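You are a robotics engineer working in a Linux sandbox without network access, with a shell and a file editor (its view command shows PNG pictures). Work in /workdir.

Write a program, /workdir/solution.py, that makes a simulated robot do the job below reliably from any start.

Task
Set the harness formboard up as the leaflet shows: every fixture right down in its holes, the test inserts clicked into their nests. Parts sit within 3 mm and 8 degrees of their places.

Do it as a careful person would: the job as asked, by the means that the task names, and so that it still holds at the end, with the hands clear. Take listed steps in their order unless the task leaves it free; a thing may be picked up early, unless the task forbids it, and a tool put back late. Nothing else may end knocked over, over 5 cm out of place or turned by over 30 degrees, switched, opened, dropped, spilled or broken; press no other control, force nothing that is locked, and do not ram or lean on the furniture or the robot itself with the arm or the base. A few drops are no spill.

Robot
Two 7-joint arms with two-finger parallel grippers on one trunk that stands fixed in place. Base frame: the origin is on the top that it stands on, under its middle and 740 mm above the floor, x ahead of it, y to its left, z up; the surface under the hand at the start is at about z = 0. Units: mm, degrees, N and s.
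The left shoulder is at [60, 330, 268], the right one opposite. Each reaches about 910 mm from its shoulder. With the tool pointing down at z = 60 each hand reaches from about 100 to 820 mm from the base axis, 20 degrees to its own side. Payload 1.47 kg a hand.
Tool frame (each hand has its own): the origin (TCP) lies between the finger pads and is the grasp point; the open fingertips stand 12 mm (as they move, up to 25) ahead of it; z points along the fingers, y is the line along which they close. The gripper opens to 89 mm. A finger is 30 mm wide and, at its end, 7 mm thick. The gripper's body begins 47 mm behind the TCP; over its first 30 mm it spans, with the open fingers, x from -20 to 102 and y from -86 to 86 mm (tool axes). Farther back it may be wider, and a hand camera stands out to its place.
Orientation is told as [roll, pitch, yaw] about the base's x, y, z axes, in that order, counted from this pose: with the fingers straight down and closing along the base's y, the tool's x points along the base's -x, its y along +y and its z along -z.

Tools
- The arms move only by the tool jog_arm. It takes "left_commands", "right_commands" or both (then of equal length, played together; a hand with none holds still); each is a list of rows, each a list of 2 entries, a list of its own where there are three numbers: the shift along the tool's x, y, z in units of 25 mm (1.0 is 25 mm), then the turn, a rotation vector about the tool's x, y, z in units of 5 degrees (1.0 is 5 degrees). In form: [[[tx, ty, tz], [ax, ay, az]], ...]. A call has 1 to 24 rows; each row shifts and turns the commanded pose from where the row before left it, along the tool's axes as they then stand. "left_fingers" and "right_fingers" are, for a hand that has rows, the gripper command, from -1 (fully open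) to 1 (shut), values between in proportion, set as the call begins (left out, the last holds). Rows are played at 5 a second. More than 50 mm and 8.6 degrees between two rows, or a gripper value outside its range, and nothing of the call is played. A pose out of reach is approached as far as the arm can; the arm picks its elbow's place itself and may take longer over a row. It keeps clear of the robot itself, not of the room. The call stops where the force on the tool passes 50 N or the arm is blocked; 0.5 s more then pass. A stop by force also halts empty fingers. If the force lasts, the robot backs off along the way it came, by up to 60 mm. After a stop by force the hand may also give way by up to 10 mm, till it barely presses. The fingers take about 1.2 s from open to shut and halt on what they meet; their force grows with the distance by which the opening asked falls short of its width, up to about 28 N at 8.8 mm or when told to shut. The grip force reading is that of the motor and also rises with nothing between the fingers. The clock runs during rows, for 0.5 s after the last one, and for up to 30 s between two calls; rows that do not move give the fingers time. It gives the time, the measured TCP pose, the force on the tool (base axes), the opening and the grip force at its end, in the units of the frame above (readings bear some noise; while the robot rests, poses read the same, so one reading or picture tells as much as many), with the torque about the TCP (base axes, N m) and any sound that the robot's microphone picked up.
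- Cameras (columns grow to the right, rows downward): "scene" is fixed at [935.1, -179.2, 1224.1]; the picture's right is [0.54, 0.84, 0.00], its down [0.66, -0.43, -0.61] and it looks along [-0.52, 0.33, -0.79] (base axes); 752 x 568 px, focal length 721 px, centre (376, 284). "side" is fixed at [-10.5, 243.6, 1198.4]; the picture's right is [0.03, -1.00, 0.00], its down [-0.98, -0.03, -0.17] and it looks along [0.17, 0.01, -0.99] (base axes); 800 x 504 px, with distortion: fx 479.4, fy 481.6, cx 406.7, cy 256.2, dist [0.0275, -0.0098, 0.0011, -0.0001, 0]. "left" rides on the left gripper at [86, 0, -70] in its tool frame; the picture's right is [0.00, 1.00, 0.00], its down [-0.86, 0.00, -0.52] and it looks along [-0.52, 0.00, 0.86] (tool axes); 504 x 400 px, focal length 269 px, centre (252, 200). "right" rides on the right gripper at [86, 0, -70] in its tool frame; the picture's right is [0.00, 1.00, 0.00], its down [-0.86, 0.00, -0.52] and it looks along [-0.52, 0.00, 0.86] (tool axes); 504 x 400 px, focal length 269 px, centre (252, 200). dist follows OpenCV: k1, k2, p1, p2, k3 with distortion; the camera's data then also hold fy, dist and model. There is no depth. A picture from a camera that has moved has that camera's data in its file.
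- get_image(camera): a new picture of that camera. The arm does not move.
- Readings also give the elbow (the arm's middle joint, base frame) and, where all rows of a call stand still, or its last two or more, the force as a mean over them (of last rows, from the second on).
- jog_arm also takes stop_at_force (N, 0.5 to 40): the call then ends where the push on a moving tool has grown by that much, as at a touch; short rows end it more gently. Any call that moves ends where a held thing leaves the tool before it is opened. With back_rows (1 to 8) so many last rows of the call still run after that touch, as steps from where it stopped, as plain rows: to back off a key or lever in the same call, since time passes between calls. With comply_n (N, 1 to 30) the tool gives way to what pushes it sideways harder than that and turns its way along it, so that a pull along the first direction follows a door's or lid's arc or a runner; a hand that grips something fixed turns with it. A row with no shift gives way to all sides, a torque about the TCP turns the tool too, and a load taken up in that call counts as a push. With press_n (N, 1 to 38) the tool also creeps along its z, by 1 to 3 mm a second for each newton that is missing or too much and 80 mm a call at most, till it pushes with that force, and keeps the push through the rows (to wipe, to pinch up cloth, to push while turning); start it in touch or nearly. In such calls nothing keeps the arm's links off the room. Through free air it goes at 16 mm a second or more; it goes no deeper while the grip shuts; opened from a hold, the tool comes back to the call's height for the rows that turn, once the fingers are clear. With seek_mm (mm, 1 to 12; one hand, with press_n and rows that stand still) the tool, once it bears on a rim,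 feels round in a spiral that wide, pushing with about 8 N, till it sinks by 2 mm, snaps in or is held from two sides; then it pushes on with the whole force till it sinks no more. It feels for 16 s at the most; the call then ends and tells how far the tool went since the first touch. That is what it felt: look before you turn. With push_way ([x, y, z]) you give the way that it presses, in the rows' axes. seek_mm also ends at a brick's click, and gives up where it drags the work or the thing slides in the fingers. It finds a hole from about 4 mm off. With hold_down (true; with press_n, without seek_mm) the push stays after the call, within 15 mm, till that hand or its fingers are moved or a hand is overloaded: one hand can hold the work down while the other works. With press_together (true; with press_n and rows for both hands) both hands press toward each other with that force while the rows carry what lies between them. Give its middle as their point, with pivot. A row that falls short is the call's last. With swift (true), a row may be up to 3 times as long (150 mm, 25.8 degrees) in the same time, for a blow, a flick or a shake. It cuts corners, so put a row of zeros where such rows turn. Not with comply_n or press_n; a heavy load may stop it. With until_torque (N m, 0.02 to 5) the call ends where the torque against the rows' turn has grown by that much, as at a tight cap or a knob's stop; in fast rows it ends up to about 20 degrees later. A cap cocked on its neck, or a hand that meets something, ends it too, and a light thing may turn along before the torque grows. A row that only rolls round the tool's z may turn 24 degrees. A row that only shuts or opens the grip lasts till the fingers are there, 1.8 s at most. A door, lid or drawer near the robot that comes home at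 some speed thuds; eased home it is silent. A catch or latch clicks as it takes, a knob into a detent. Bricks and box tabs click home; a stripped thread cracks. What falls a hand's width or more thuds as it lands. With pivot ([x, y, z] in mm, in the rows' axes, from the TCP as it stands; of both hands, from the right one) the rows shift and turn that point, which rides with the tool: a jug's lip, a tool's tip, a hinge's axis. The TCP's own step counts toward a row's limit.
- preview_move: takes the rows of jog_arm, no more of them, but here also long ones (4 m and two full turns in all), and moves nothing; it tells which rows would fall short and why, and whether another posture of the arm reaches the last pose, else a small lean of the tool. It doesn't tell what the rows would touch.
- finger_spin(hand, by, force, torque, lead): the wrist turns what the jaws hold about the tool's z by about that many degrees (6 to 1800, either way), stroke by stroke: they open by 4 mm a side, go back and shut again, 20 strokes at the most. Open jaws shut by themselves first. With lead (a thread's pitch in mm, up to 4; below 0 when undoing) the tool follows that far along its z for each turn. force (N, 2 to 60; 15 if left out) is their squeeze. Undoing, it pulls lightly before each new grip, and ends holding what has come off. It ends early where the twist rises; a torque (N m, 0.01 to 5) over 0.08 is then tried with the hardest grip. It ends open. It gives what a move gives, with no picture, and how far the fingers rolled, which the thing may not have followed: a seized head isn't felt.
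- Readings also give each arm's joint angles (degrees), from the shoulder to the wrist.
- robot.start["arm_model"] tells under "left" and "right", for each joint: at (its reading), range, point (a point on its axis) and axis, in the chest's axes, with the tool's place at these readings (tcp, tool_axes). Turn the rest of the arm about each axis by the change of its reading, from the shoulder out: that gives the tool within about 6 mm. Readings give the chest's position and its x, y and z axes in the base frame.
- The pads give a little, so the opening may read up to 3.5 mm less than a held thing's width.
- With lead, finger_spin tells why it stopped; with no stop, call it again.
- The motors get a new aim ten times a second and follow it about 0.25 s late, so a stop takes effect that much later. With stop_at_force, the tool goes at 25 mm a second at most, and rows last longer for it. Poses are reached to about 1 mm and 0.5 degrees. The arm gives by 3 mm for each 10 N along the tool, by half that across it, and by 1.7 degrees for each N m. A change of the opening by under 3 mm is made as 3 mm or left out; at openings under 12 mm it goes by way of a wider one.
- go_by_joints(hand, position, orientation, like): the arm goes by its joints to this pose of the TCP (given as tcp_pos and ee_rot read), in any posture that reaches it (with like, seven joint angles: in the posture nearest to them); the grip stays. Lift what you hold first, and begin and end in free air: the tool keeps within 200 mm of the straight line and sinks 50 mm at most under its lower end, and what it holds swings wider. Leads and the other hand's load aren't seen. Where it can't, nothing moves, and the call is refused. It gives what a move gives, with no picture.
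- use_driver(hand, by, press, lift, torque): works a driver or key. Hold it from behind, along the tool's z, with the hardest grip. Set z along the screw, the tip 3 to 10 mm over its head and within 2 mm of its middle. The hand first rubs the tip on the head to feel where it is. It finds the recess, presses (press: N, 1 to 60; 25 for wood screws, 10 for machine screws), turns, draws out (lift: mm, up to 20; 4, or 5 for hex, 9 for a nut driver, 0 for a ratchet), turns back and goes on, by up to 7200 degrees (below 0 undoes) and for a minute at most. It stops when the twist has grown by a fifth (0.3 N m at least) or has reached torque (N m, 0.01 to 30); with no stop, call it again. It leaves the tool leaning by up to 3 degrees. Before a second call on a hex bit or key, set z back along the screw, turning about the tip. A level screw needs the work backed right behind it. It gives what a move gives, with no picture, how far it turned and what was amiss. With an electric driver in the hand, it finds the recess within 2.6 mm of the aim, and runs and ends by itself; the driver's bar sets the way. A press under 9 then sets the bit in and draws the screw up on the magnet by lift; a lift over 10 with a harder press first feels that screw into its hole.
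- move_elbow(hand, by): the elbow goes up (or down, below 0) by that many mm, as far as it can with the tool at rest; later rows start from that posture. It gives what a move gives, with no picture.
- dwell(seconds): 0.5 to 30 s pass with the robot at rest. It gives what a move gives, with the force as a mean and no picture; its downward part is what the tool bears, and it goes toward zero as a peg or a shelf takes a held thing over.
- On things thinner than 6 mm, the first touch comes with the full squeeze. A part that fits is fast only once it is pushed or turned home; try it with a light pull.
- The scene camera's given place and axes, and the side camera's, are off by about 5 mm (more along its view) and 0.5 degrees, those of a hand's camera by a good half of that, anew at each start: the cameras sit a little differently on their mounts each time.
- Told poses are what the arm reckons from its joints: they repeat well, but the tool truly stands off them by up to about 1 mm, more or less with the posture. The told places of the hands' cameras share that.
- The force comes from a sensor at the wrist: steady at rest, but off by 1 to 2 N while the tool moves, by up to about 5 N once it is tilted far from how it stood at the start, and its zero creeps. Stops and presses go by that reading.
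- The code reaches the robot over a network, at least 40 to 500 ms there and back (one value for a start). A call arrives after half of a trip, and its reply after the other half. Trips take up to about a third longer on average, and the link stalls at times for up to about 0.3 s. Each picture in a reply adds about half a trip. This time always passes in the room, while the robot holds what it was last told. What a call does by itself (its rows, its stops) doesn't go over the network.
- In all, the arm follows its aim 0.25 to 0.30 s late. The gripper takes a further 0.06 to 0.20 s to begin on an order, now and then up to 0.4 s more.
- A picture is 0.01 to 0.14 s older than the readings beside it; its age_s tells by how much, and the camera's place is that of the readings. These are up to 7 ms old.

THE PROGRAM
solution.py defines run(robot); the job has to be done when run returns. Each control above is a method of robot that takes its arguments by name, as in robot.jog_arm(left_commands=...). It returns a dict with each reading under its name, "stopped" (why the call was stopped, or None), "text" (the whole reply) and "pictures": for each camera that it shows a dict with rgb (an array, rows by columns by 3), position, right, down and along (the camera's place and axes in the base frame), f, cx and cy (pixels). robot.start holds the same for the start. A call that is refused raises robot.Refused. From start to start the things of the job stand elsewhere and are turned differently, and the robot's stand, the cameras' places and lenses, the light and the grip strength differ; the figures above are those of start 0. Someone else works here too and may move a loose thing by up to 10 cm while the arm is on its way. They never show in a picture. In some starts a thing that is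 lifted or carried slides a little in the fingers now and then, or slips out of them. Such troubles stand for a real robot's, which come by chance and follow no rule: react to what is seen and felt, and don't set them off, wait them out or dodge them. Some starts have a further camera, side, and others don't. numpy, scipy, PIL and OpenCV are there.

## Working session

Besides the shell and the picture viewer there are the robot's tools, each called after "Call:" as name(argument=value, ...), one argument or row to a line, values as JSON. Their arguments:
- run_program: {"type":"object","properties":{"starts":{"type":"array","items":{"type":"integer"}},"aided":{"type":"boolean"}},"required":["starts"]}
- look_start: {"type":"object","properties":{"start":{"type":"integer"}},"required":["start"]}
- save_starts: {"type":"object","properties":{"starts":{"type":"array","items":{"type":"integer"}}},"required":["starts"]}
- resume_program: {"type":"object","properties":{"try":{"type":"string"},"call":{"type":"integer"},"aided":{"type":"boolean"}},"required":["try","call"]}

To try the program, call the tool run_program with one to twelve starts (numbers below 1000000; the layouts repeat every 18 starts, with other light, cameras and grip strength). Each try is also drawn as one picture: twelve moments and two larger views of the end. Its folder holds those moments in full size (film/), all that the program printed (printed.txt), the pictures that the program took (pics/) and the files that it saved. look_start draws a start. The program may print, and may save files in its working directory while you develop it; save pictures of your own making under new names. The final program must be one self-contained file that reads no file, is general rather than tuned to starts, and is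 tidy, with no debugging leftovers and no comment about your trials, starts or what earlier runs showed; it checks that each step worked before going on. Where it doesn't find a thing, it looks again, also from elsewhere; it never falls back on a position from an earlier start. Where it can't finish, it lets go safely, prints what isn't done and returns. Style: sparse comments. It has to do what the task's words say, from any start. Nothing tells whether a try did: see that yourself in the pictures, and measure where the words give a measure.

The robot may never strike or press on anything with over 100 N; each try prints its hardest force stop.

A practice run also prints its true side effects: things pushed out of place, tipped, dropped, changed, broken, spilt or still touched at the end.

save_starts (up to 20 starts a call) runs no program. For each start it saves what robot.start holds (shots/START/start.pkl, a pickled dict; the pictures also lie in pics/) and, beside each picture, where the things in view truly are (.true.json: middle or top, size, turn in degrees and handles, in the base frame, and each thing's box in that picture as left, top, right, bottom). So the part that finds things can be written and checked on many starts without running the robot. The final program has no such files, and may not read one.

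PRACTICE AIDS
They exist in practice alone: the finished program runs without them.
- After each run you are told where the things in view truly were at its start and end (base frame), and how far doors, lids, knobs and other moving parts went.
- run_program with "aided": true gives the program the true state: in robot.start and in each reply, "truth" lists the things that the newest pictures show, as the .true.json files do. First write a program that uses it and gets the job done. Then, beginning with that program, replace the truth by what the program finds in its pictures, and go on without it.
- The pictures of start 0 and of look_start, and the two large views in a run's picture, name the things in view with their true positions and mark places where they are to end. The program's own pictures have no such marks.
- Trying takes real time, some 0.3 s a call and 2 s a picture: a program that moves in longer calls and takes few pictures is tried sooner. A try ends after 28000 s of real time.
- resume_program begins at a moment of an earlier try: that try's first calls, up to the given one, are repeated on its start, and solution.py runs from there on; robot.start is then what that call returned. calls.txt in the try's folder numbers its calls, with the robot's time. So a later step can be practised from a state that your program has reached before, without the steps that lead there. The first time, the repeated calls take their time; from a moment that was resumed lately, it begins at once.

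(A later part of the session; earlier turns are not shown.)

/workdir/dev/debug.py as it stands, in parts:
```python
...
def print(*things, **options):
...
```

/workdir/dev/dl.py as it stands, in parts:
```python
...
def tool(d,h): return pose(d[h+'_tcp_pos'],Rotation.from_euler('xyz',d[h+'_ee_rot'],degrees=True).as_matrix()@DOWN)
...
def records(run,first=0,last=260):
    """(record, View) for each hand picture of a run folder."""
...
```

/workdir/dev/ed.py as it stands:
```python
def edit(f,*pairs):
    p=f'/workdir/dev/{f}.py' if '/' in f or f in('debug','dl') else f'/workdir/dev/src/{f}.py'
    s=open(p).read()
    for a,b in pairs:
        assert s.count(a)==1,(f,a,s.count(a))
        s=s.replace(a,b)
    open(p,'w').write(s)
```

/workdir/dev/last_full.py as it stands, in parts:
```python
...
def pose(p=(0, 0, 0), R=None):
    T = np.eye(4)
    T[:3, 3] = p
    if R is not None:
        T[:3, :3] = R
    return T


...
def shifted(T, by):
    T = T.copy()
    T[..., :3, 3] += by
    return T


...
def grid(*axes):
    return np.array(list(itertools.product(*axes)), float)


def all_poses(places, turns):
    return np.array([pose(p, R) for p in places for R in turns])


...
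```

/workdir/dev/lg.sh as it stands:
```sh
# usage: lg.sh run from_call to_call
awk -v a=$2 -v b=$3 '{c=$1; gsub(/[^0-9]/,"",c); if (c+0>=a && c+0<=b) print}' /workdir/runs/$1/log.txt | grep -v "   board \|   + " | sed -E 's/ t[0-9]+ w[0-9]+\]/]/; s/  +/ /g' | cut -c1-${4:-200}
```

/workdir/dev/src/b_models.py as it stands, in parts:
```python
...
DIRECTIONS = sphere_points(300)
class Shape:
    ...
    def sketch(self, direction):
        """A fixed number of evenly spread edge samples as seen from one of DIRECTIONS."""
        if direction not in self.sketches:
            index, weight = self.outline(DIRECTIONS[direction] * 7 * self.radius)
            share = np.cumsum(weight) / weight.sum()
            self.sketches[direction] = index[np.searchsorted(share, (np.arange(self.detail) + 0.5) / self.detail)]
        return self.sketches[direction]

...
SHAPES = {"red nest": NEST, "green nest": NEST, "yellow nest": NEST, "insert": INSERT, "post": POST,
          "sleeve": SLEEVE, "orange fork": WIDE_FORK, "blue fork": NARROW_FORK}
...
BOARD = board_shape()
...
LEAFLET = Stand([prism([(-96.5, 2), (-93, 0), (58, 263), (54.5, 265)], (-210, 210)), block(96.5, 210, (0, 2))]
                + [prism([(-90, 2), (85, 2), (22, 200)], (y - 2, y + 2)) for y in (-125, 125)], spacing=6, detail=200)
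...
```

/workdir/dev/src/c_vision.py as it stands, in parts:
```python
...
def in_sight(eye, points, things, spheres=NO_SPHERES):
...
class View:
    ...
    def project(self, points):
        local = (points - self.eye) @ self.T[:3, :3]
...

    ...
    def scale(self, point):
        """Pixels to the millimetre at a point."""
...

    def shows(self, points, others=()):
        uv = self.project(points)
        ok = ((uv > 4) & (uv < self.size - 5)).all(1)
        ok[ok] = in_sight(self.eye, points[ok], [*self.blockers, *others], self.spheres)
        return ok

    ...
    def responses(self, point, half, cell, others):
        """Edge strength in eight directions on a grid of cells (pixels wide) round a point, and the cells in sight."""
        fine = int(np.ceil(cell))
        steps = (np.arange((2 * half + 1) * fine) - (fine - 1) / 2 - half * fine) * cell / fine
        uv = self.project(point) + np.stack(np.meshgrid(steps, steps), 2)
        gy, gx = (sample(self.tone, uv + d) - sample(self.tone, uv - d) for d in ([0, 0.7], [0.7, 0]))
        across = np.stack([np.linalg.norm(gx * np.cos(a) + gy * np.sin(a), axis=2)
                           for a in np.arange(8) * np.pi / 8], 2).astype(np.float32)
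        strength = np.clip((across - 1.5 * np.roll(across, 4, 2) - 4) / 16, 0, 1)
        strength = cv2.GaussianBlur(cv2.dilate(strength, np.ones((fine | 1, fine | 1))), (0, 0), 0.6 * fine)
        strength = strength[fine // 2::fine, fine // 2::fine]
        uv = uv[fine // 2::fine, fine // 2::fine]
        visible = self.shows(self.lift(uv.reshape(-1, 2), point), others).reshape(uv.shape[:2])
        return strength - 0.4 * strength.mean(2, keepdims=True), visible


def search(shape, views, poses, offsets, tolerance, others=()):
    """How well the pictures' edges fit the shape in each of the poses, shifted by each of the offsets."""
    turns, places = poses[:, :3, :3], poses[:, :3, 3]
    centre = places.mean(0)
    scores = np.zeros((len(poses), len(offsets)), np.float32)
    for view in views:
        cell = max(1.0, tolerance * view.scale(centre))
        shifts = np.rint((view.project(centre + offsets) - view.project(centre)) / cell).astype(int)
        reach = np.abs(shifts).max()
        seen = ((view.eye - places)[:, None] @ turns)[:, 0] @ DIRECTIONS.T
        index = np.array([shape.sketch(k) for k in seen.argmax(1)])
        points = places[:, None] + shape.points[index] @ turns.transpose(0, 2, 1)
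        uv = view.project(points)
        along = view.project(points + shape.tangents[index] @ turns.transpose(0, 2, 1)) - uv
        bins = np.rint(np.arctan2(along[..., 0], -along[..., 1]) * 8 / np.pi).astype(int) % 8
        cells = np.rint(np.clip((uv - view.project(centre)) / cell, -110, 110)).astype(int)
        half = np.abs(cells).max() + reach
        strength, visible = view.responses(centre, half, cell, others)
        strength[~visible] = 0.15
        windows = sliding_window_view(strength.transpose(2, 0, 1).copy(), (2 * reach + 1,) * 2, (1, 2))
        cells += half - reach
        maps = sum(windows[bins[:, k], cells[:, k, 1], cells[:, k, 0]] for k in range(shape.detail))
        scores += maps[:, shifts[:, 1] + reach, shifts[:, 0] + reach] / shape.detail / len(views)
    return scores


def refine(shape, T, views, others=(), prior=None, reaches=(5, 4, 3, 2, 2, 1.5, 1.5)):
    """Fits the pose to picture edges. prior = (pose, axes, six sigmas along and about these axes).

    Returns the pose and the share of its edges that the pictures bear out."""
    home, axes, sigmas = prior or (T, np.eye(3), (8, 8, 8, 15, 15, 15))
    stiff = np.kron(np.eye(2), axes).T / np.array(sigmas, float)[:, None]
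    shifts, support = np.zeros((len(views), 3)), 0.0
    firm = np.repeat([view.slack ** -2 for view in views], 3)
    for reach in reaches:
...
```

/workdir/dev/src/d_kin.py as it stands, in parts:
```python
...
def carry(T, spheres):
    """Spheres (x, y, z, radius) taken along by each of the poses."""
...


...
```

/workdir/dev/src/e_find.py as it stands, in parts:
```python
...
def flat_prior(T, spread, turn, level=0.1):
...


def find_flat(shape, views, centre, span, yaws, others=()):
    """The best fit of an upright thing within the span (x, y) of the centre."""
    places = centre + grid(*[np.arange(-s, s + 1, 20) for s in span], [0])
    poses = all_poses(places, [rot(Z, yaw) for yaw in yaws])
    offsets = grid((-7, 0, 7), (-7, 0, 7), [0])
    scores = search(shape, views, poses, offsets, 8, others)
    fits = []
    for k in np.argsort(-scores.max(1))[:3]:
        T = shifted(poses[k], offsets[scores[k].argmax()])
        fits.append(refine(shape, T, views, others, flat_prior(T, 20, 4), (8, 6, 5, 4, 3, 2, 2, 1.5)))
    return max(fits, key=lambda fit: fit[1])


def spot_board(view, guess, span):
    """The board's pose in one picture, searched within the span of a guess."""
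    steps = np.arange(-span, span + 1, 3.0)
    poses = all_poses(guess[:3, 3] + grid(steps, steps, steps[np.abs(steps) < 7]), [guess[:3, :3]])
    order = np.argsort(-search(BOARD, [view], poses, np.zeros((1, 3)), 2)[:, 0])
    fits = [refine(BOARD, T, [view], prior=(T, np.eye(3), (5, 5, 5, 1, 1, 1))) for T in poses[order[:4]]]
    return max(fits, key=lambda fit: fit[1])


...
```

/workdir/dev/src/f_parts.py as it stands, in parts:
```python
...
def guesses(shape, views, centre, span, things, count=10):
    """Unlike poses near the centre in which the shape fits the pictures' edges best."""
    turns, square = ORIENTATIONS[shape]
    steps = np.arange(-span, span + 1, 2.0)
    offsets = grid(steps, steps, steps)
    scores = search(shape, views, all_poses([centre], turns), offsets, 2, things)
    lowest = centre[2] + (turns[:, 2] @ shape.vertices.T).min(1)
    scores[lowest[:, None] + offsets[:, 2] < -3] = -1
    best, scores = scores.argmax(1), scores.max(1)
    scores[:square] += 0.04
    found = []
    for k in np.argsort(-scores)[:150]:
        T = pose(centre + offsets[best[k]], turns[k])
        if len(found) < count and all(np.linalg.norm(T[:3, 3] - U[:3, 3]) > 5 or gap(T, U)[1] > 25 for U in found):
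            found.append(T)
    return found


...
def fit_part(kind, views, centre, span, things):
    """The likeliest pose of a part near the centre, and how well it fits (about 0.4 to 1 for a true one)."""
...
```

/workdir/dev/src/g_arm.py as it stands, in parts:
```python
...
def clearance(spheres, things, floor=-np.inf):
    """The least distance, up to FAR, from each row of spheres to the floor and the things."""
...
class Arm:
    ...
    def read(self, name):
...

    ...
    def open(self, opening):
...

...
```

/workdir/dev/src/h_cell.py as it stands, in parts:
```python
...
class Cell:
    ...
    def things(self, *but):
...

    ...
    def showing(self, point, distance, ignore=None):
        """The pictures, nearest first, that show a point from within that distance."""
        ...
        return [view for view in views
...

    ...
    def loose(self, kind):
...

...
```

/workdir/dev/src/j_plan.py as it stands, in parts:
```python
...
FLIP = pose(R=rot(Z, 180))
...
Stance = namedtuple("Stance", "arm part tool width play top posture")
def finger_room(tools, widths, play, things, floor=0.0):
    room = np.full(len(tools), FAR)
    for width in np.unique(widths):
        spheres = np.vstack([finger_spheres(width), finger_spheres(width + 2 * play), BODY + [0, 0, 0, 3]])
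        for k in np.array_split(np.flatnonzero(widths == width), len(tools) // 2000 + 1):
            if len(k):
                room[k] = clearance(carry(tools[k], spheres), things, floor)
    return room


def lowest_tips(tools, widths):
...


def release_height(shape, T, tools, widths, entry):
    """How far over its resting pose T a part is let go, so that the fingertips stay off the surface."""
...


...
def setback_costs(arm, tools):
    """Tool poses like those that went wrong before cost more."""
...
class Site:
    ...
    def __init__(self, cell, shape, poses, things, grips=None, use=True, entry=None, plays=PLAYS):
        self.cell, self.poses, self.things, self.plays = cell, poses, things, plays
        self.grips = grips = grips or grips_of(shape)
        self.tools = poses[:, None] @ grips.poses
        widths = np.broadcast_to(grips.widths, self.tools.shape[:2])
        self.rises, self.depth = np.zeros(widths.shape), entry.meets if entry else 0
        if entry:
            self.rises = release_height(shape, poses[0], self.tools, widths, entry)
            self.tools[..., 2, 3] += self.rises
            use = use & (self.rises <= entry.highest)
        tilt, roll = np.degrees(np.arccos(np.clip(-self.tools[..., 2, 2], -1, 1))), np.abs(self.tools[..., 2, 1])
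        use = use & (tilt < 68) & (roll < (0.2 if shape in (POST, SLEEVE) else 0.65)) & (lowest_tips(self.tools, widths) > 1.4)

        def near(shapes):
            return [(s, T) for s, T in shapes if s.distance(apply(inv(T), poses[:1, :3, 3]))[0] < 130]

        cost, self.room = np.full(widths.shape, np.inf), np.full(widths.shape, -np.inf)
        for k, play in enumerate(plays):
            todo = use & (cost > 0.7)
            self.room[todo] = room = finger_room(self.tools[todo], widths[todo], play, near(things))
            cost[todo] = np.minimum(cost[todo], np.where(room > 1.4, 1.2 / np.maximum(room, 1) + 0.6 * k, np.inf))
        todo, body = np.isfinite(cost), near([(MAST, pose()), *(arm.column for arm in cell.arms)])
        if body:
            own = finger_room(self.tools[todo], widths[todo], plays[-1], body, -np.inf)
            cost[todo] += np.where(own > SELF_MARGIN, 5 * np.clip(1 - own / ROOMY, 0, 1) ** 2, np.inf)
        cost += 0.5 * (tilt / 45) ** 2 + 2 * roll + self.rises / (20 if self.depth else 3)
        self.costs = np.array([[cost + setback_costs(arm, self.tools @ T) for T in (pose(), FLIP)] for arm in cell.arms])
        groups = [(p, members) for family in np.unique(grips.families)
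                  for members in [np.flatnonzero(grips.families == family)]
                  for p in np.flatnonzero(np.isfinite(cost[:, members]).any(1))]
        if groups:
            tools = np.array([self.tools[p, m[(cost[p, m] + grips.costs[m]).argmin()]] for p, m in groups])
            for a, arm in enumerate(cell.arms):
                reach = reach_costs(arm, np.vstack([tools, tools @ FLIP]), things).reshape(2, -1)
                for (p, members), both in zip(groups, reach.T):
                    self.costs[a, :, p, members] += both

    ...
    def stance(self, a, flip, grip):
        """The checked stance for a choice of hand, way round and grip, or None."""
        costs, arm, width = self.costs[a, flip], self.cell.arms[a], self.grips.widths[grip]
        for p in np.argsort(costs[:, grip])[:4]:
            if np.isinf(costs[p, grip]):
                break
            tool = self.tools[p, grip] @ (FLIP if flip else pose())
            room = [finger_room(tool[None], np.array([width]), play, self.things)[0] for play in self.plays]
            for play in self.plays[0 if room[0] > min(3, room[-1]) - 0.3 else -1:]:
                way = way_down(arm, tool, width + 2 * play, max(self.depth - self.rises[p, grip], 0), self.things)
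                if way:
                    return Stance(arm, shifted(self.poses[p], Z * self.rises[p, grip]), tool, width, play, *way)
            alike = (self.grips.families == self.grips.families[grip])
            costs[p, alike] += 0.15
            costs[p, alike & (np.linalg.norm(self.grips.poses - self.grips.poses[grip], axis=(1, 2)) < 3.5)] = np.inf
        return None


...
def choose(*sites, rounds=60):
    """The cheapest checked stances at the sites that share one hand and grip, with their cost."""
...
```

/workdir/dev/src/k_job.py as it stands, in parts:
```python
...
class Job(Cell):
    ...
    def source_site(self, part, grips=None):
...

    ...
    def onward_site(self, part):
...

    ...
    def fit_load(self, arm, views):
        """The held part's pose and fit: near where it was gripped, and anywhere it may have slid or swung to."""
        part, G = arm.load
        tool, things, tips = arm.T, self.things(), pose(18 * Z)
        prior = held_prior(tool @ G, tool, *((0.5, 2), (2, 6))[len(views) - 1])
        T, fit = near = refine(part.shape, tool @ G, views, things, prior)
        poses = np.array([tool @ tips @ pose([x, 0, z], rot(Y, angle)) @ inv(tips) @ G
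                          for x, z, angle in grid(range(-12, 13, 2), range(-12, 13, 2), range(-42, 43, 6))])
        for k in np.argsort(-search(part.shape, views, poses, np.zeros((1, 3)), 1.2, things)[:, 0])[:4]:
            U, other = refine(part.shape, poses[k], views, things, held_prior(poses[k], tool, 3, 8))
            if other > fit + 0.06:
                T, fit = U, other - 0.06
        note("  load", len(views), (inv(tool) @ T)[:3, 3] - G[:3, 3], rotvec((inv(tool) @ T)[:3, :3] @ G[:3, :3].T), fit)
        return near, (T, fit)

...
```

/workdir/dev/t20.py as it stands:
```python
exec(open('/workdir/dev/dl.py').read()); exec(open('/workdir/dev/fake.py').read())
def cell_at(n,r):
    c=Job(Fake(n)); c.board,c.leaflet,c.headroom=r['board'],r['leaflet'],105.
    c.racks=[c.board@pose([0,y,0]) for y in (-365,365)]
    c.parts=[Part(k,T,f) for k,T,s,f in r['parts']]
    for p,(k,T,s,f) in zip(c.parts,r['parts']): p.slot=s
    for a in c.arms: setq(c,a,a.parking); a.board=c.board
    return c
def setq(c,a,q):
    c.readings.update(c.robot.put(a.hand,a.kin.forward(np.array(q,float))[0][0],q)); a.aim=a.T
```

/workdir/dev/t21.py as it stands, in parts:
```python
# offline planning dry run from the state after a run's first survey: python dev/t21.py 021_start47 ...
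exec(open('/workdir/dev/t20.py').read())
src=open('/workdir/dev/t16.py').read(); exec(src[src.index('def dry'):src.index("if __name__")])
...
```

```bash
cd /workdir; cp -r dev/src dev/src_022; cat dev/ed.py; cat > /tmp/e1.py <<'EOF'
exec(open('/workdir/dev/ed.py').read())
src=open('/workdir/dev/src/c_vision.py').read()
old=src[src.index('def search('):src.index('def refine(')]
new='''def edge_scorer(shape, view, poses, offsets, tolerance, others):
    """A function that tells for some of the poses how well the picture's edges fit the shape at each offset."""
    centre = poses[:, :3, 3].mean(0)
    cell = max(1.0, tolerance * view.scale(centre))
    shifts = np.rint(np.clip((view.project(centre + offsets) - view.project(centre)) / cell, -40, 40)).astype(int)
    reach = np.abs(shifts).max()
    bins, cells = np.zeros((len(poses), shape.detail), np.int16), np.zeros((len(poses), shape.detail, 2), np.int16)
    for some in batches(len(poses), 500):
        turns, places = poses[some, :3, :3], poses[some, :3, 3]
        seen = ((view.eye - places)[:, None] @ turns)[:, 0] @ DIRECTIONS.T
        index = np.array([shape.sketch(k) for k in seen.argmax(1)])
        points = places[:, None] + shape.points[index] @ turns.transpose(0, 2, 1)
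        uv = view.project(points)
        along = view.project(points + shape.tangents[index] @ turns.transpose(0, 2, 1)) - uv
        bins[some] = np.rint(np.arctan2(along[..., 0], -along[..., 1]) * 8 / np.pi) % 8
        cells[some] = np.rint(np.clip((uv - view.project(centre)) / cell, -110, 110))
    half = np.abs(cells).max() + reach
    strength, visible = view.responses(centre, half, cell, others)
    strength[~visible] = 0.15
    windows = sliding_window_view(strength.transpose(2, 0, 1).copy(), (2 * reach + 1,) * 2, (1, 2))
    cells += half - reach

    def scores(some):
        maps = sum(windows[bins[some, k], cells[some, k, 1], cells[some, k, 0]] for k in range(shape.detail))
        return maps[:, shifts[:, 1] + reach, shifts[:, 0] + reach] / shape.detail

    return scores


def search(shape, views, poses, tolerance, others=(), offsets=np.zeros((1, 3)), floor=-np.inf):
    """The poses, each shifted by the offset at which the pictures' edges fit the shape best, and how well they fit."""
    scorers = [edge_scorer(shape, view, poses, offsets, tolerance, others) for view in views]
    poses, fits = poses.copy(), np.zeros(len(poses))
    for some in batches(len(poses), 1_000_000 // len(offsets)):
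        scores = sum(scorer(some) for scorer in scorers) / len(views)
        lowest = poses[some, 2, 3] + (poses[some, 2, :3] @ shape.vertices.T).min(1)
        scores[offsets[:, 2] < floor - lowest[:, None]] = -1
        poses[some, :3, 3] += offsets[scores.argmax(1)]
        fits[some] = scores.max(1)
    return poses, fits


'''
edit('c_vision',(old,new),
 ("fine = int(np.ceil(cell))","fine = min(int(np.ceil(cell)), 5)"))
edit('a_geom',("def all_poses(",'''def batches(count, size):
    return [slice(first, first + size) for first in range(0, count, size)]


def all_poses('''))
edit('e_find',('''    offsets = grid((-7, 0, 7), (-7, 0, 7), [0])
    scores = search(shape, views, poses, offsets, 8, others)
    fits = []
    for k in np.argsort(-scores.max(1))[:3]:
        T = shifted(poses[k], offsets[scores[k].argmax()])
        fits.append(refine(shape, T, views, others, flat_prior(T, 20, 4), (8, 6, 5, 4, 3, 2, 2, 1.5)))
''','''    poses, scores = search(shape, views, poses, 8, others, grid((-7, 0, 7), (-7, 0, 7), [0]))
    fits = [refine(shape, T, views, others, flat_prior(T, 20, 4), (8, 6, 5, 4, 3, 2, 2, 1.5))
            for T in poses[np.argsort(-scores)[:3]]]
'''),
("order = np.argsort(-search(BOARD, [view], poses, np.zeros((1, 3)), 2)[:, 0])","order = np.argsort(-search(BOARD, [view], poses, 2)[1])"))
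edit('f_parts',('''    offsets = grid(steps, steps, steps)
    scores = search(shape, views, all_poses([centre], turns), offsets, 2, things)
    lowest = centre[2] + (turns[:, 2] @ shape.vertices.T).min(1)
    scores[lowest[:, None] + offsets[:, 2] < -3] = -1
    best, scores = scores.argmax(1), scores.max(1)
''','''    poses, scores = search(shape, views, all_poses([centre], turns), 2, things, grid(steps, steps, steps), -3)
'''),
('''    for k in np.argsort(-scores)[:150]:
        T = pose(centre + offsets[best[k]], turns[k])
''','''    for T in poses[np.argsort(-scores)[:150]]:
'''))
edit('k_job',("np.argsort(-search(part.shape, views, poses, np.zeros((1, 3)), 1.2, things)[:, 0])[:4]","np.argsort(-search(part.shape, views, poses, 1.2, things)[1])[:4]"))
edit('j_plan',
("        self.tools = poses[:, None] @ grips.poses\n        widths = np.broadcast_to(grips.widths, self.tools.shape[:2])",
 "        tools = poses[:, None] @ grips.poses\n        widths = np.broadcast_to(grips.widths, tools.shape[:2])"),
("release_height(shape, poses[0], self.tools, widths, entry)\n            self.tools[..., 2, 3] += self.rises","release_height(shape, poses[0], tools, widths, entry)\n            tools[..., 2, 3] += self.rises"),
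("np.clip(-self.tools[..., 2, 2], -1, 1))), np.abs(self.tools[..., 2, 1])","np.clip(-tools[..., 2, 2], -1, 1))), np.abs(tools[..., 2, 1])"),
("(lowest_tips(self.tools, widths) > 1.4)","(lowest_tips(tools, widths) > 1.4)"),
("finger_room(self.tools[todo], widths[todo], play, near(things))","finger_room(tools[todo], widths[todo], play, near(things))"),
("finger_room(self.tools[todo], widths[todo], plays[-1], body, -np.inf)","finger_room(tools[todo], widths[todo], plays[-1], body, -np.inf)"),
("        self.costs = np.array([[cost + setback_costs(arm, self.tools @ T) for T in (pose(), FLIP)] for arm in cell.arms])",
 "        self.costs, todo = np.full((2, 2, *cost.shape), np.inf, np.float32), np.isfinite(cost)\n"
 "        self.costs[:, :, todo] = [[cost[todo] + setback_costs(arm, tools[todo] @ T) for T in (pose(), FLIP)]\n"
 "                                  for arm in cell.arms]"),
("            tools = np.array([self.tools[p, m[(cost[p, m] + grips.costs[m]).argmin()]] for p, m in groups])","            tools = np.array([tools[p, m[(cost[p, m] + grips.costs[m]).argmin()]] for p, m in groups])"),
("            tool = self.tools[p, grip] @ (FLIP if flip else pose())\n","            part = shifted(self.poses[p], Z * self.rises[p, grip])\n            tool = part @ self.grips.poses[grip] @ (FLIP if flip else pose())\n"),
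("Stance(arm, shifted(self.poses[p], Z * self.rises[p, grip]), tool, width, play, *way)","Stance(arm, part, tool, width, play, *way)"),
('''        for k in np.array_split(np.flatnonzero(widths == width), len(tools) // 2000 + 1):
            if len(k):
                room[k] = clearance(carry(tools[k], spheres), things, floor)
''','''        index = np.flatnonzero(widths == width)
        for some in batches(len(index), 800):
            room[index[some]] = clearance(carry(tools[index[some]], spheres), things, floor)
'''),
)
EOF
python /tmp/e1.py; grep -n "\.tools" dev/src/*.py; python dev/t22.py
```

```text
def edit(f,*pairs):
    p=f'/workdir/dev/{f}.py' if '/' in f or f in('debug','dl') else f'/workdir/dev/src/{f}.py'
    s=open(p).read()
    for a,b in pairs:
        assert s.count(a)==1,(f,a,s.count(a))
        s=s.replace(a,b)
    open(p,'w').write(s)
import (99, 99)
(210, 210)
chart                              peak +    10 MB  kept +   10  rss (225, 227)  0.1s
chart.add                          peak +    42 MB  kept +    2  rss (238, 268)  0.1s
vacant                             peak +     8 MB  kept +    0  rss (238, 268)  0.0s
find_flat                          peak +   247 MB  kept +    0  rss (271, 536)  3.4s
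find_flat leaflet                  peak +   243 MB  kept +    0  rss (271, 536)  2.9s
fit red nest                       peak +    38 MB  kept +    1  rss (272, 536)  3.5s
fit22 red nest                     peak +    48 MB  kept +    0  rss (283, 536)  4.2s
grips red nest                     peak +     5 MB  kept +    1  rss (284, 536)  7.0s
source red nest                    peak +    20 MB  kept +    0  rss (284, 536)  0.7s
seat red nest                      peak +    21 MB  kept +    0  rss (284, 536)  0.5s
fit green nest                     peak +    33 MB  kept +    1  rss (285, 536)  2.9s
fit22 green nest                   peak +    40 MB  kept +    0  rss (285, 536)  3.5s
grips green nest                   peak +     0 MB  kept +    0  rss (285, 536)  0.0s
source green nest                  peak +    23 MB  kept +    0  rss (285, 536)  0.5s
seat green nest                    peak +    21 MB  kept +    0  rss (286, 536)  0.4s
fit yellow nest                    peak +    25 MB  kept +    1  rss (286, 536)  2.9s
fit22 yellow nest                  peak +    31 MB  kept +    0  rss (286, 536)  3.3s
grips yellow nest                  peak +     0 MB  kept +    0  rss (286, 536)  0.0s
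source yellow nest                 peak +    20 MB  kept +    0  rss (286, 536)  0.6s
seat yellow nest                   peak +    21 MB  kept +    0  rss (286, 536)  0.4s
fit insert                         peak +    19 MB  kept +    1  rss (286, 536)  2.2s
fit22 insert                       peak +    21 MB  kept +    0  rss (286, 536)  2.2s
grips insert                       peak +     4 MB  kept +    1  rss (286, 536)  4.2s
source insert                      peak +    20 MB  kept +    0  rss (286, 536)  0.4s
seat insert                        peak +    22 MB  kept +    0  rss (287, 536)  0.4s
fit post                           peak +    24 MB  kept +    1  rss (287, 536)  2.0s
fit22 post                         peak +    32 MB  kept +    0  rss (287, 536)  2.0s
grips post                         peak +     4 MB  kept +    1  rss (287, 536)  6.2s
source post                        peak +    50 MB  kept +    5  rss (299, 536)  2.2s
seat post                          peak +    50 MB  kept +    5  rss (305, 536)  1.2s
stations post                      peak +    50 MB  kept +    0  rss (310, 536)  10.5s
fit sleeve                         peak +    15 MB  kept +    1  rss (310, 536)  1.8s
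fit22 sleeve                       peak +    22 MB  kept +    0  rss (310, 536)  1.7s
grips sleeve                       peak +     3 MB  kept +    1  rss (310, 536)  4.9s
source sleeve                      peak +    73 MB  kept +   10  rss (317, 536)  2.2s
seat sleeve                        peak +    79 MB  kept +   10  rss (327, 536)  2.5s
stations sleeve                    peak +    73 MB  kept +    0  rss (328, 536)  14.3s
fit orange fork                    peak +    23 MB  kept +    1  rss (328, 536)  2.7s
fit22 orange fork                  peak +    28 MB  kept +    0  rss (328, 536)  2.5s
grips orange fork                  peak +     3 MB  kept +    1  rss (328, 536)  7.4s
source orange fork                 peak +    21 MB  kept +    0  rss (328, 536)  0.6s
seat orange fork                   peak +    21 MB  kept +    0  rss (328, 536)  0.3s
fit blue fork                      peak +    23 MB  kept +    1  rss (328, 536)  2.5s
fit22 blue fork                    peak +    30 MB  kept +    0  rss (328, 536)  2.6s
grips blue fork                    peak +     4 MB  kept +    1  rss (328, 536)  9.4s
source blue fork                   peak +    21 MB  kept +    1  rss (328, 536)  0.2s
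seat blue fork                     peak +    22 MB  kept +    1  rss (328, 536)  0.3s
stations blue fork                 peak +    52 MB  kept +    0  rss (328, 536)  11.7s
viewpoints                         peak +    39 MB  kept +    0  rss (328, 536)  0.3s
```

```bash
cd /workdir; cat > /tmp/e2.py <<'EOF'
exec(open('/workdir/dev/ed.py').read())
edit('c_vision',('''        ok[ok] = in_sight(self.eye, points[ok], [*self.blockers, *others], self.spheres)
''','''        index = np.flatnonzero(ok)
        for some in batches(len(index), 4000):
            ok[index[some]] = in_sight(self.eye, points[index[some]], [*self.blockers, *others], self.spheres)
'''))
EOF
python /tmp/e2.py
cat > dev/t23.py <<'EOF'
# same results from old and new code? argv[1] = source dir
import sys,resource
_d=sys.argv[1]
exec(open('/workdir/dev/dl.py').read().replace('/workdir/dev/src/','/workdir/dev/'+_d+'/')); exec(open('/workdir/dev/fake.py').read())
_s=open('/workdir/dev/t20.py').read(); exec(_s[_s.index('def cell_at'):])
R=records('022_start56',1,45)
r=next(r for r in R if len(r['parts'])==16); c=cell_at(2,r)
V=[x['view'] for x in R if x['view']]; c.views=V
t=time.time()
print(*[np.round(x[:3,3],2) if isinstance(x,np.ndarray) else round(x,3) for x in find_flat(BOARD,V[:2],np.array([300,0,0]),(120,440),range(-8,9,2))])
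print(*[np.round(x[:3,3],2) if isinstance(x,np.ndarray) else round(x,3) for x in find_flat(LEAFLET,V[:2],c.board[:3,3]+[300,0,0],(120,240),range(-20,21,2))])
print(spot_board(V[4],c.board,12)[0][:3,3])
for kind in SHAPES:
    p=c.loose(kind)[0]; vs=c.showing(p.place,400,p)[:3]
    T,f=fit_part(kind,vs,p.place+[5,-4,3],16,c.things(p))
    cost,st=choose(c.source_site(p),c.onward_site(p))
    print(kind,T[:3,3],round(f,3),round(float(cost),3),st and st[0].tool[:3,3],st and st[1].tool[:3,3])
print(round(time.time()-t),'s',resource.getrusage(0).ru_maxrss//1024,'MB')
EOF
python dev/t23.py src_022 > /tmp/o1 & python dev/t23.py src > /tmp/o2; wait; cat /tmp/o1 /tmp/o2
```

```text
[325.25  99.2    0.18] 0.917
[643.32  74.51  -0.01] 0.81
[322.53 100.29   0.22]
red nest [ 350.99 -224.7    25.45] 0.436 0.819 [ 350.59 -224.71   46.28] [324.87 300.36  58.9 ]
green nest [ 186.61 -284.14   14.3 ] 0.85 2.234 [ 179.07 -281.56   40.21] [ 408.35 -102.63   58.26]
yellow nest [ 295.56 -224.68   20.18] 0.847 0.803 [ 295.35 -224.7    46.4 ] [ 249.9  -102.65   58.9 ]
insert [ 258.13 -391.98   12.1 ] 0.838 inf None None
post [417.72 367.78  29.13] 0.641 0.705 [417.96 368.15  52.15] [378.89   8.36  68.61]
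sleeve [ 470.8  -184.03   13.02] 0.65 1.007 [ 471.53 -183.46   31.45] [378.89   8.36  69.82]
orange fork [189.76 358.87  31.78] 0.686 1.383 [191.96 358.56  42.68] [327.05 225.36  59.07]
blue fork [396.99 620.15  31.87] 0.792 1.001 [396.95 620.4   41.82] [360.39  65.36  58.24]
53 s 659 MB
[325.25  99.2    0.18] 0.917
[643.32  74.51  -0.01] 0.81
[322.53 100.29   0.22]
red nest [ 350.99 -224.7    25.45] 0.436 0.819 [ 350.59 -224.71   46.28] [324.87 300.36  58.9 ]
green nest [ 186.61 -284.14   14.3 ] 0.85 2.234 [ 179.07 -281.56   40.21] [ 408.35 -102.63   58.26]
yellow nest [ 295.56 -224.68   20.18] 0.847 0.803 [ 295.35 -224.7    46.4 ] [ 249.9  -102.65   58.9 ]
insert [ 258.13 -391.98   12.1 ] 0.838 inf None None
post [417.72 367.78  29.13] 0.641 0.705 [417.96 368.15  52.15] [378.89   8.36  68.61]
sleeve [ 470.8  -184.03   13.02] 0.65 1.007 [ 471.53 -183.46   31.45] [378.89   8.36  69.82]
orange fork [189.76 358.87  31.78] 0.686 1.383 [191.96 358.56  42.68] [327.05 225.36  59.07]
blue fork [396.99 620.15  31.87] 0.792 1.001 [396.95 620.4   41.82] [360.39  65.36  58.24]
53 s 521 MB
```

```bash
cd /workdir; sh dev/lg.sh 022_start60 600 720 200; echo; sh dev/lg.sh 022_start61 660 730 200
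```

```text
[c604 p85] load 1 [-0.02 -0.28 0.13] [ 0.01 0.06 -0.03] 0.72
[c606 p85] lower [-0.27 0.31 14.25] True height 0.35 rise 0.5 [-0.2 0. 0.1]
[c606 p85] in [-0.32 -0.21 0.35] 0.24
[c612 p86] sits orange fork 1 [-0.1 -0.24 -0.39] 0.67 0.78
[c612 p86] plan blue fork [523.85 241.52 31.44] [0. 0. 1.] slot 14 cost 1.0
[c623 p87] pick blue fork left 16 6.0 tilt 0 seen [ 0.03 -0.48 0.06] 0.2 0.77 0.97 
[c627 p87] grasp True [-0.21 0.37 0.75] 16.1
[c631 p87] TROUBLE the blue fork met something over its seat
[c638 p88] load 1 [10.76 0.12 20.52] [ 0.41 -22.87 0.22] 0.51
[c648 p89] load 2 [ 0.88 -0.89 -1.86] [1.1 1.23 0.15] 0.34
[c650 p89] down [-0.08 -0.56 26.33] [ 0.2 -0.7 -0.6]
[c665 p92] inspect blue fork [ 130.08 -130.21 58.16] -> [ 162.04 -136.3 18.14] 0.23 3
[c679 p96] inspect blue fork [ 167.32 -130.46 5.41] -> [ 167.85 -130.69 7.97] 0.76 2
[c679 p96] plan blue fork [ 65.34 156.23 31.46] [-0. -0. 1.] slot 12 cost 1.4
[c690 p97] pick blue fork right 30 6.0 tilt 0 seen [-0. 0.15 0.08] 0.6 0.78 0.99 
[c697 p97] grasp True [ 0.47 0.29 -0.06] 30.0
[c704 p98] load 1 [-0.94 -0.2 -0.12] [ 0. -0.48 -0.13] 0.82
[c706 p98] lower [-0.1 0.33 14.86] True height 0.76 rise 0.5 [-0.4 -0.4 -0.1]
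[c706 p98] in [-0.52 0.09 0.75] 0.34
[c712 p99] sits blue fork 1 [-0.4 -0. -1.36] 0.27 0.84
[c712 p99] plan blue fork [258.25 436.13 31.51] [ 0. -0. 1.] slot 13 cost 1.5

[c661 p91] load 1 [-0.1 -0.09 0.08] [0.15 0.05 0.27] 0.71
[c664 p91] lower [-0.3 0.29 14.83] False height 10.13 rise 0.5 [ 0.4 -0.2 -1.3]
[c665 p91] seek [ 1. -1.31 0.13]
[c665 p91] in [ 0.73 -1.23 0.2 ] 0.98
[c670 p92] sits orange fork 1 [ 0.42 -1.17 -0.23] 0.18 0.87
[c672 p92] plan orange fork [432.63 295.76 7.97] [1. 0. 0.] slot 10 cost inf
[c672 p92] station [520. 385.05 8.3 ] [1. 0. 0.] 1.72
[c682 p93] pick orange fork left 38 6.0 tilt 0 seen [-0.08 0.21 -0. ] 0.1 0.61 0.79 
[c686 p93] grasp True [ 0.52 0.16 -0.28] 38.1
[c691 p93] * jog_arm stopped: stopped in row 5 (left hand): the held thing left the tool; the commanded pose is now the measured one heard: thud
[c693 p94] TROUBLE the orange fork slipped out
[c708 p98] inspect orange fork [521.51 314.86 4.71] -> [521.28 315.65 7.82] 0.62 2
[c708 p98] plan orange fork [521.3 315.75 7.92] [ 1. -0. 0.] slot 10 cost inf
[c708 p98] station [520. 385.05 31.8 ] [0. 0. 1.] 4.02
[c712 p99] pick orange fork left 38 6.0 tilt 30 seen [-0.3 -0.41 -0.05] 0.4 0.58 0.79 
[c719 p99] grasp True [-0.58 0.12 0.46] 38.1
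[c726 p100] load 1 [-0.35 -0.1 -0.79] [-0.1 0.32 -0.11] 0.76
[c728 p100] down [ 0.21 -0.14 -0.13] [-0.5 2.4 -1.1]
```

```bash
cd /workdir; grep -n "c6[2-5]" runs/022_start60/log.txt | cut -c1-260; sed -n 626,655p runs/022_start60/calls.txt | cut -c1-200; cat dev/v1.py; python dev/v1.py 022_start60 87,88,89,90 260
```

```text
161:[c623 p87 t1305 w2177] pick blue fork left 16 6.0 tilt 0 seen [ 0.03 -0.48  0.06] 0.2 0.77 0.97 
162:[c627 p87 t1315 w2186]   grasp True [-0.21  0.37  0.75] 16.1
163:[c631 p87 t1325 w2199] TROUBLE the blue fork met something over its seat
164:[c638 p88 t1344 w2224]   board [ 0.67 -0.18 -0.89] 0.33
165:[c638 p88 t1344 w2225]   load 1 [10.76  0.12 20.52] [  0.41 -22.87   0.22] 0.51
166:[c648 p89 t1365 w2250]   load 2 [ 0.88 -0.89 -1.86] [1.1  1.23 0.15] 0.34
167:[c650 p89 t1368 w2254]   down [-0.08 -0.56 26.33] [ 0.2 -0.7 -0.6]
626 1250.0 s jog_arm
627 1251.8 s jog_arm
628 1253.3 s go_by_joints
629 1253.7 s preview_move
630 1256.5 s jog_arm
631 1257.9 s dwell
632 1258.3 s get_image
633 1260.5 s jog_arm
634 1263.4 s jog_arm
635 1265.0 s jog_arm
636 1266.4 s dwell
637 1268.4 s jog_arm
638 1269.9 s jog_arm
639 1271.4 s dwell
640 1271.8 s get_image
641 1281.0 s jog_arm
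642 1284.0 s go_by_joints
643 1287.2 s go_by_joints
644 1290.1 s go_by_joints
645 1292.9 s go_by_joints
646 1295.6 s go_by_joints
647 1297.7 s go_by_joints
648 1300.2 s go_by_joints
649 1302.8 s go_by_joints
650 1303.3 s preview_move
651 1304.7 s dwell
652 1305.1 s get_image
653 1309.7 s jog_arm
654 1311.1 s jog_arm
655 1313.1 s jog_arm
exec(open('/workdir/dev/dl.py').read())
run=sys.argv[1]; ps=[int(a) for a in sys.argv[2].split(',')]
size=int(sys.argv[3]) if len(sys.argv)>3 else 200
R=records(run,min(ps),max(ps)); ims=[]
for r in R:
    if r['n'] in ps:
        v=r['view']
        if r['load']:
            it=[(SHAPES[r['load'][0]],r['tool']@r['load'][1])]; c=it[0][1][:3,3]
        else:
            it=[]; c=np.array([float(a) for a in sys.argv[4].split(',')]) if len(sys.argv)>4 else apply(r['tool'],[0,0,30])
        u=v.project(c); o=np.round(u-size/2).astype(int); S=400/size
        im=cv2.warpAffine(v.rgb[...,::-1].copy(),np.array([[S,0,(-o[0]+.5)*S-.5],[0,S,(-o[1]+.5)*S-.5]],float),(400,400),flags=cv2.INTER_CUBIC)
        for sh,T in it:
            for u in v.edges(sh,T)[1][::2]:
                x,y=np.round((u-o+.5)*S-.5).astype(int); cv2.circle(im,(int(x),int(y)),1,(255,0,255),-1)
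        cv2.putText(im,f"p{r['n']} c{r['call']}",(5,18),0,.6,(0,0,255),2); ims.append(im)
sheet(ims,4)
```

View /workdir/dev/v/a.png

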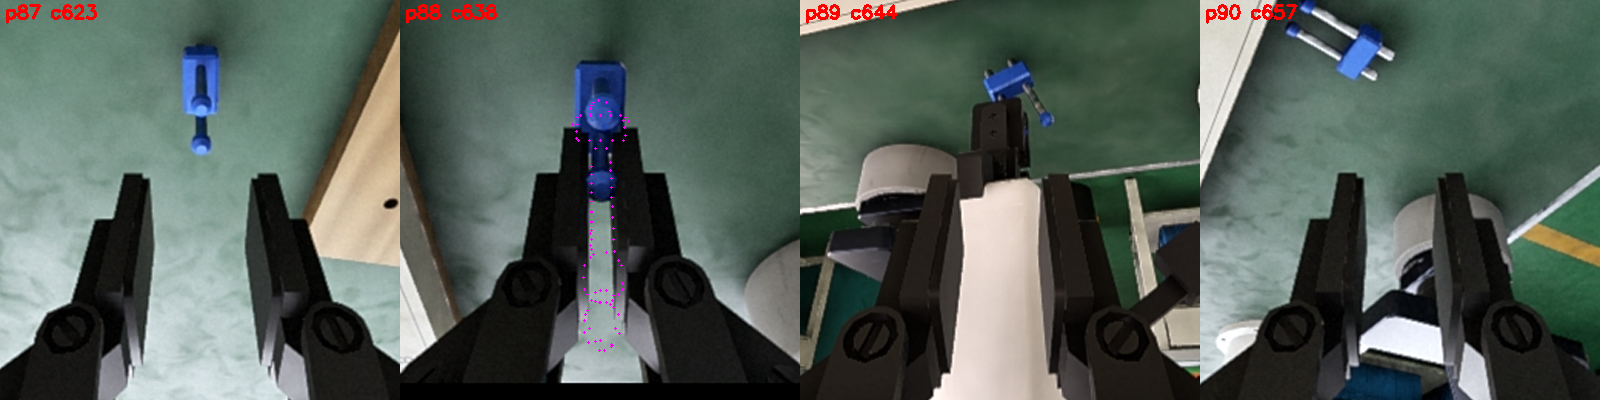

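```bash
cd /workdir; awk 'length>120 && $1 !~ /^note\(/ {print FILENAME":"FNR": "length": "$0}' dev/src/*.py | sed 's#dev/src/##' | cut -c1-220; python -m pyflakes --version; python -m pylint --version; python -m pycodestyle --version; python --version
```

```text
c_vision.py:29: 121: PAINTS = {"red nest": [(-14, 9), (0.62, 2), (0, 2), (0.15, 2)], "green nest": [(110, 146), (0.58, 2), (0, 2), (0.12, 2)],
c_vision.py:31: 122:           "blue fork": [(200, 250), (0.55, 2), (0.3, 2), (0.15, 2)], "insert": [(-99, 400), (0, 2), (-1, 0.17), (0.5, 2)],
f_parts.py:98: 125:         shade = view.shade()[tuple(np.clip(view.project(self.points[index] - 11 * Z), 0, view.size - 1).astype(int).T[::-1])]
f_parts.py:100: 122:             votes[:, index] += [weight * np.where(paper & (kind in PALE), shade, view.paint(kind)[rows, columns]), weight]
f_parts.py:113: 125:         need = ndimage.gaussian_filter((interest * np.exp(-self.seen)).reshape(self.size), blur / self.CELL, mode="constant")
f_parts.py:136: 121:     """How much an insert's face (own-frame normal) looks like the open end with its pins; None if it is not in sight."""
g_arm.py:71: 123:         return pose(self.read("tcp_pos"), Rotation.from_euler("xyz", self.read("ee_rot"), degrees=True).as_matrix() @ DOWN)
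g_arm.py:151: 126:         """Postures by which a way between two others may lead: the latest ones, raised and swung ones, and some by chance."""
g_arm.py:160: 135:         q[:, 1:6] += chance.random((count, 1)) ** 2 * (chance.uniform([-65, 0, 90, 0, 50], [0, 0, 145, 0, 90], (count, 5)) - q[:, 1:6])
g_arm.py:209: 125:             if f"{self.hand} hand would fall short" in self.rows([inv(a) @ b for a, b in zip(way, way[1:])], "preview_move"):
g_arm.py:262: 133:         return View(picture, self.T @ self.mount, self.fingers() + self.other.fingers() + self.cell.frame(), spheres, gain=self.gain)
g_arm.py:265: 132:         return [(FINGER, self.T @ pose(R=rot(Z, turn)) @ pose([0, self.opening / 2, tip_reach(self.opening)])) for turn in (0, 180)]
g_arm.py:282: 133:         room, own = self.margins(q, self.hand_spheres(), self.cell.things(), self.cell.headroom - 40, self.other.q if busy else None)
g_arm.py:286: 127:             cost += (3 + 5 * busy) * np.exp(-(np.linalg.norm(cameras[:, :3, 2] - unit(target - view.eye), axis=1) / 0.75) ** 2)
g_arm.py:293: 137:             spots, things, spheres = apply(self.other.T @ G, part.shape.points[::6]), things + self.other.fingers(), self.other.spheres()
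h_cell.py:43: 122:         return ~under & (points[:, 2] < 80) & (clearance(np.c_[points, np.zeros(len(points))][:, None], self.frame()) > 7)
i_grips.py:12: 125:     return [(X, 16, patch(0, span + 4.5, (-18, -7)), 0), (Y, 2 * span + 12, patch(6.5, 0, (-18, -7)), 0), (Z, 63, ends, 1.5)]
i_grips.py:16: 133: FACES = {NEST: [(s * Y, 40, patch(23, 0, (-3, 15)), 0) for s in (1, -1)] + [(s * X, 48, patch(0, 19, (-3, 15)), 0) for s in (1, -1)],
j_plan.py:6: 122: # Heights over its resting place: where a part meets its holes, and between which it may be let go; and how deep it sinks.
j_plan.py:8: 121: ENTRY = {shape: Entry(12, 0.5, 6.5, 12) for shape in PINS} | {INSERT: Entry(11, 2, 5, 11), SLEEVE: Entry(36, 0.5, 22, 0)}
j_plan.py:76: 122:         use = use & (tilt < 68) & (roll < (0.2 if shape in (POST, SLEEVE) else 0.65)) & (lowest_tips(tools, widths) > 1.4)
j_plan.py:158: 127:         way = np.array([blend(tool, middle, s) for s in (0, 0.3, 0.6)] + [blend(middle, top, s) for s in np.linspace(0, 1, 6)])
j_plan.py:187: 124:     """Ways, best first, to push a part along with shut fingertips to where it can be gripped: arm, tool pose and stroke."""
j_plan.py:197: 131:         tools = all_poses([(0, 0, 0)], [rot(Z, heading + yaw) @ rot(Y, pitch) @ rot(X, roll) @ DOWN for yaw, pitch, roll in leans])
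j_plan.py:204: 125:         free = np.min([finger_room(shifted(tools, stroke * s), np.zeros(len(tools)), 0, things) for s in (0, 0.5, 1)], 0) > 2
j_plan.py:206: 124:             cost += min(12, estimate(Site(cell, part.shape, likenesses(part.shape, shifted(part.T, way * length)), things)))
j_plan.py:242: 124:     fetch tells what it costs each hand, either way round, to get the part by each of the grips; onward is its next site."""
j_plan.py:250: 126:             yaws = [0] if up is Z and shape in (POST, SLEEVE) else range(0, 180 if up is Z and shape is not NEST else 360, 30)
j_plan.py:254: 123:                 site = Site(cell, shape, np.vstack(poses), things, grips, np.isfinite(costs).any((0, 1)), entry, PLAYS[:1])
j_plan.py:255: 129:                 return (site.costs.reshape(2, 2, *poses.shape[:2], -1).min(3) + (costs + grips.costs)[:, :, None]).min((0, 1, 3))
k_job.py:90: 129:             cost, stances = choose(source, Site(self, part.shape, poses, self.things(part), source.grips, source.usable, ON_TOP))
k_job.py:233: 122:         tools = np.array([pose([400, -40 * arm.kin.side, 200], rot(Z, yaw) @ arm.T[:3, :3]) for yaw in range(0, 360, 20)])
Python 3.13.15
python3.13: No module named pyflakes
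python3.13: No module named pylint
python3.13: No module named pycodestyle
```

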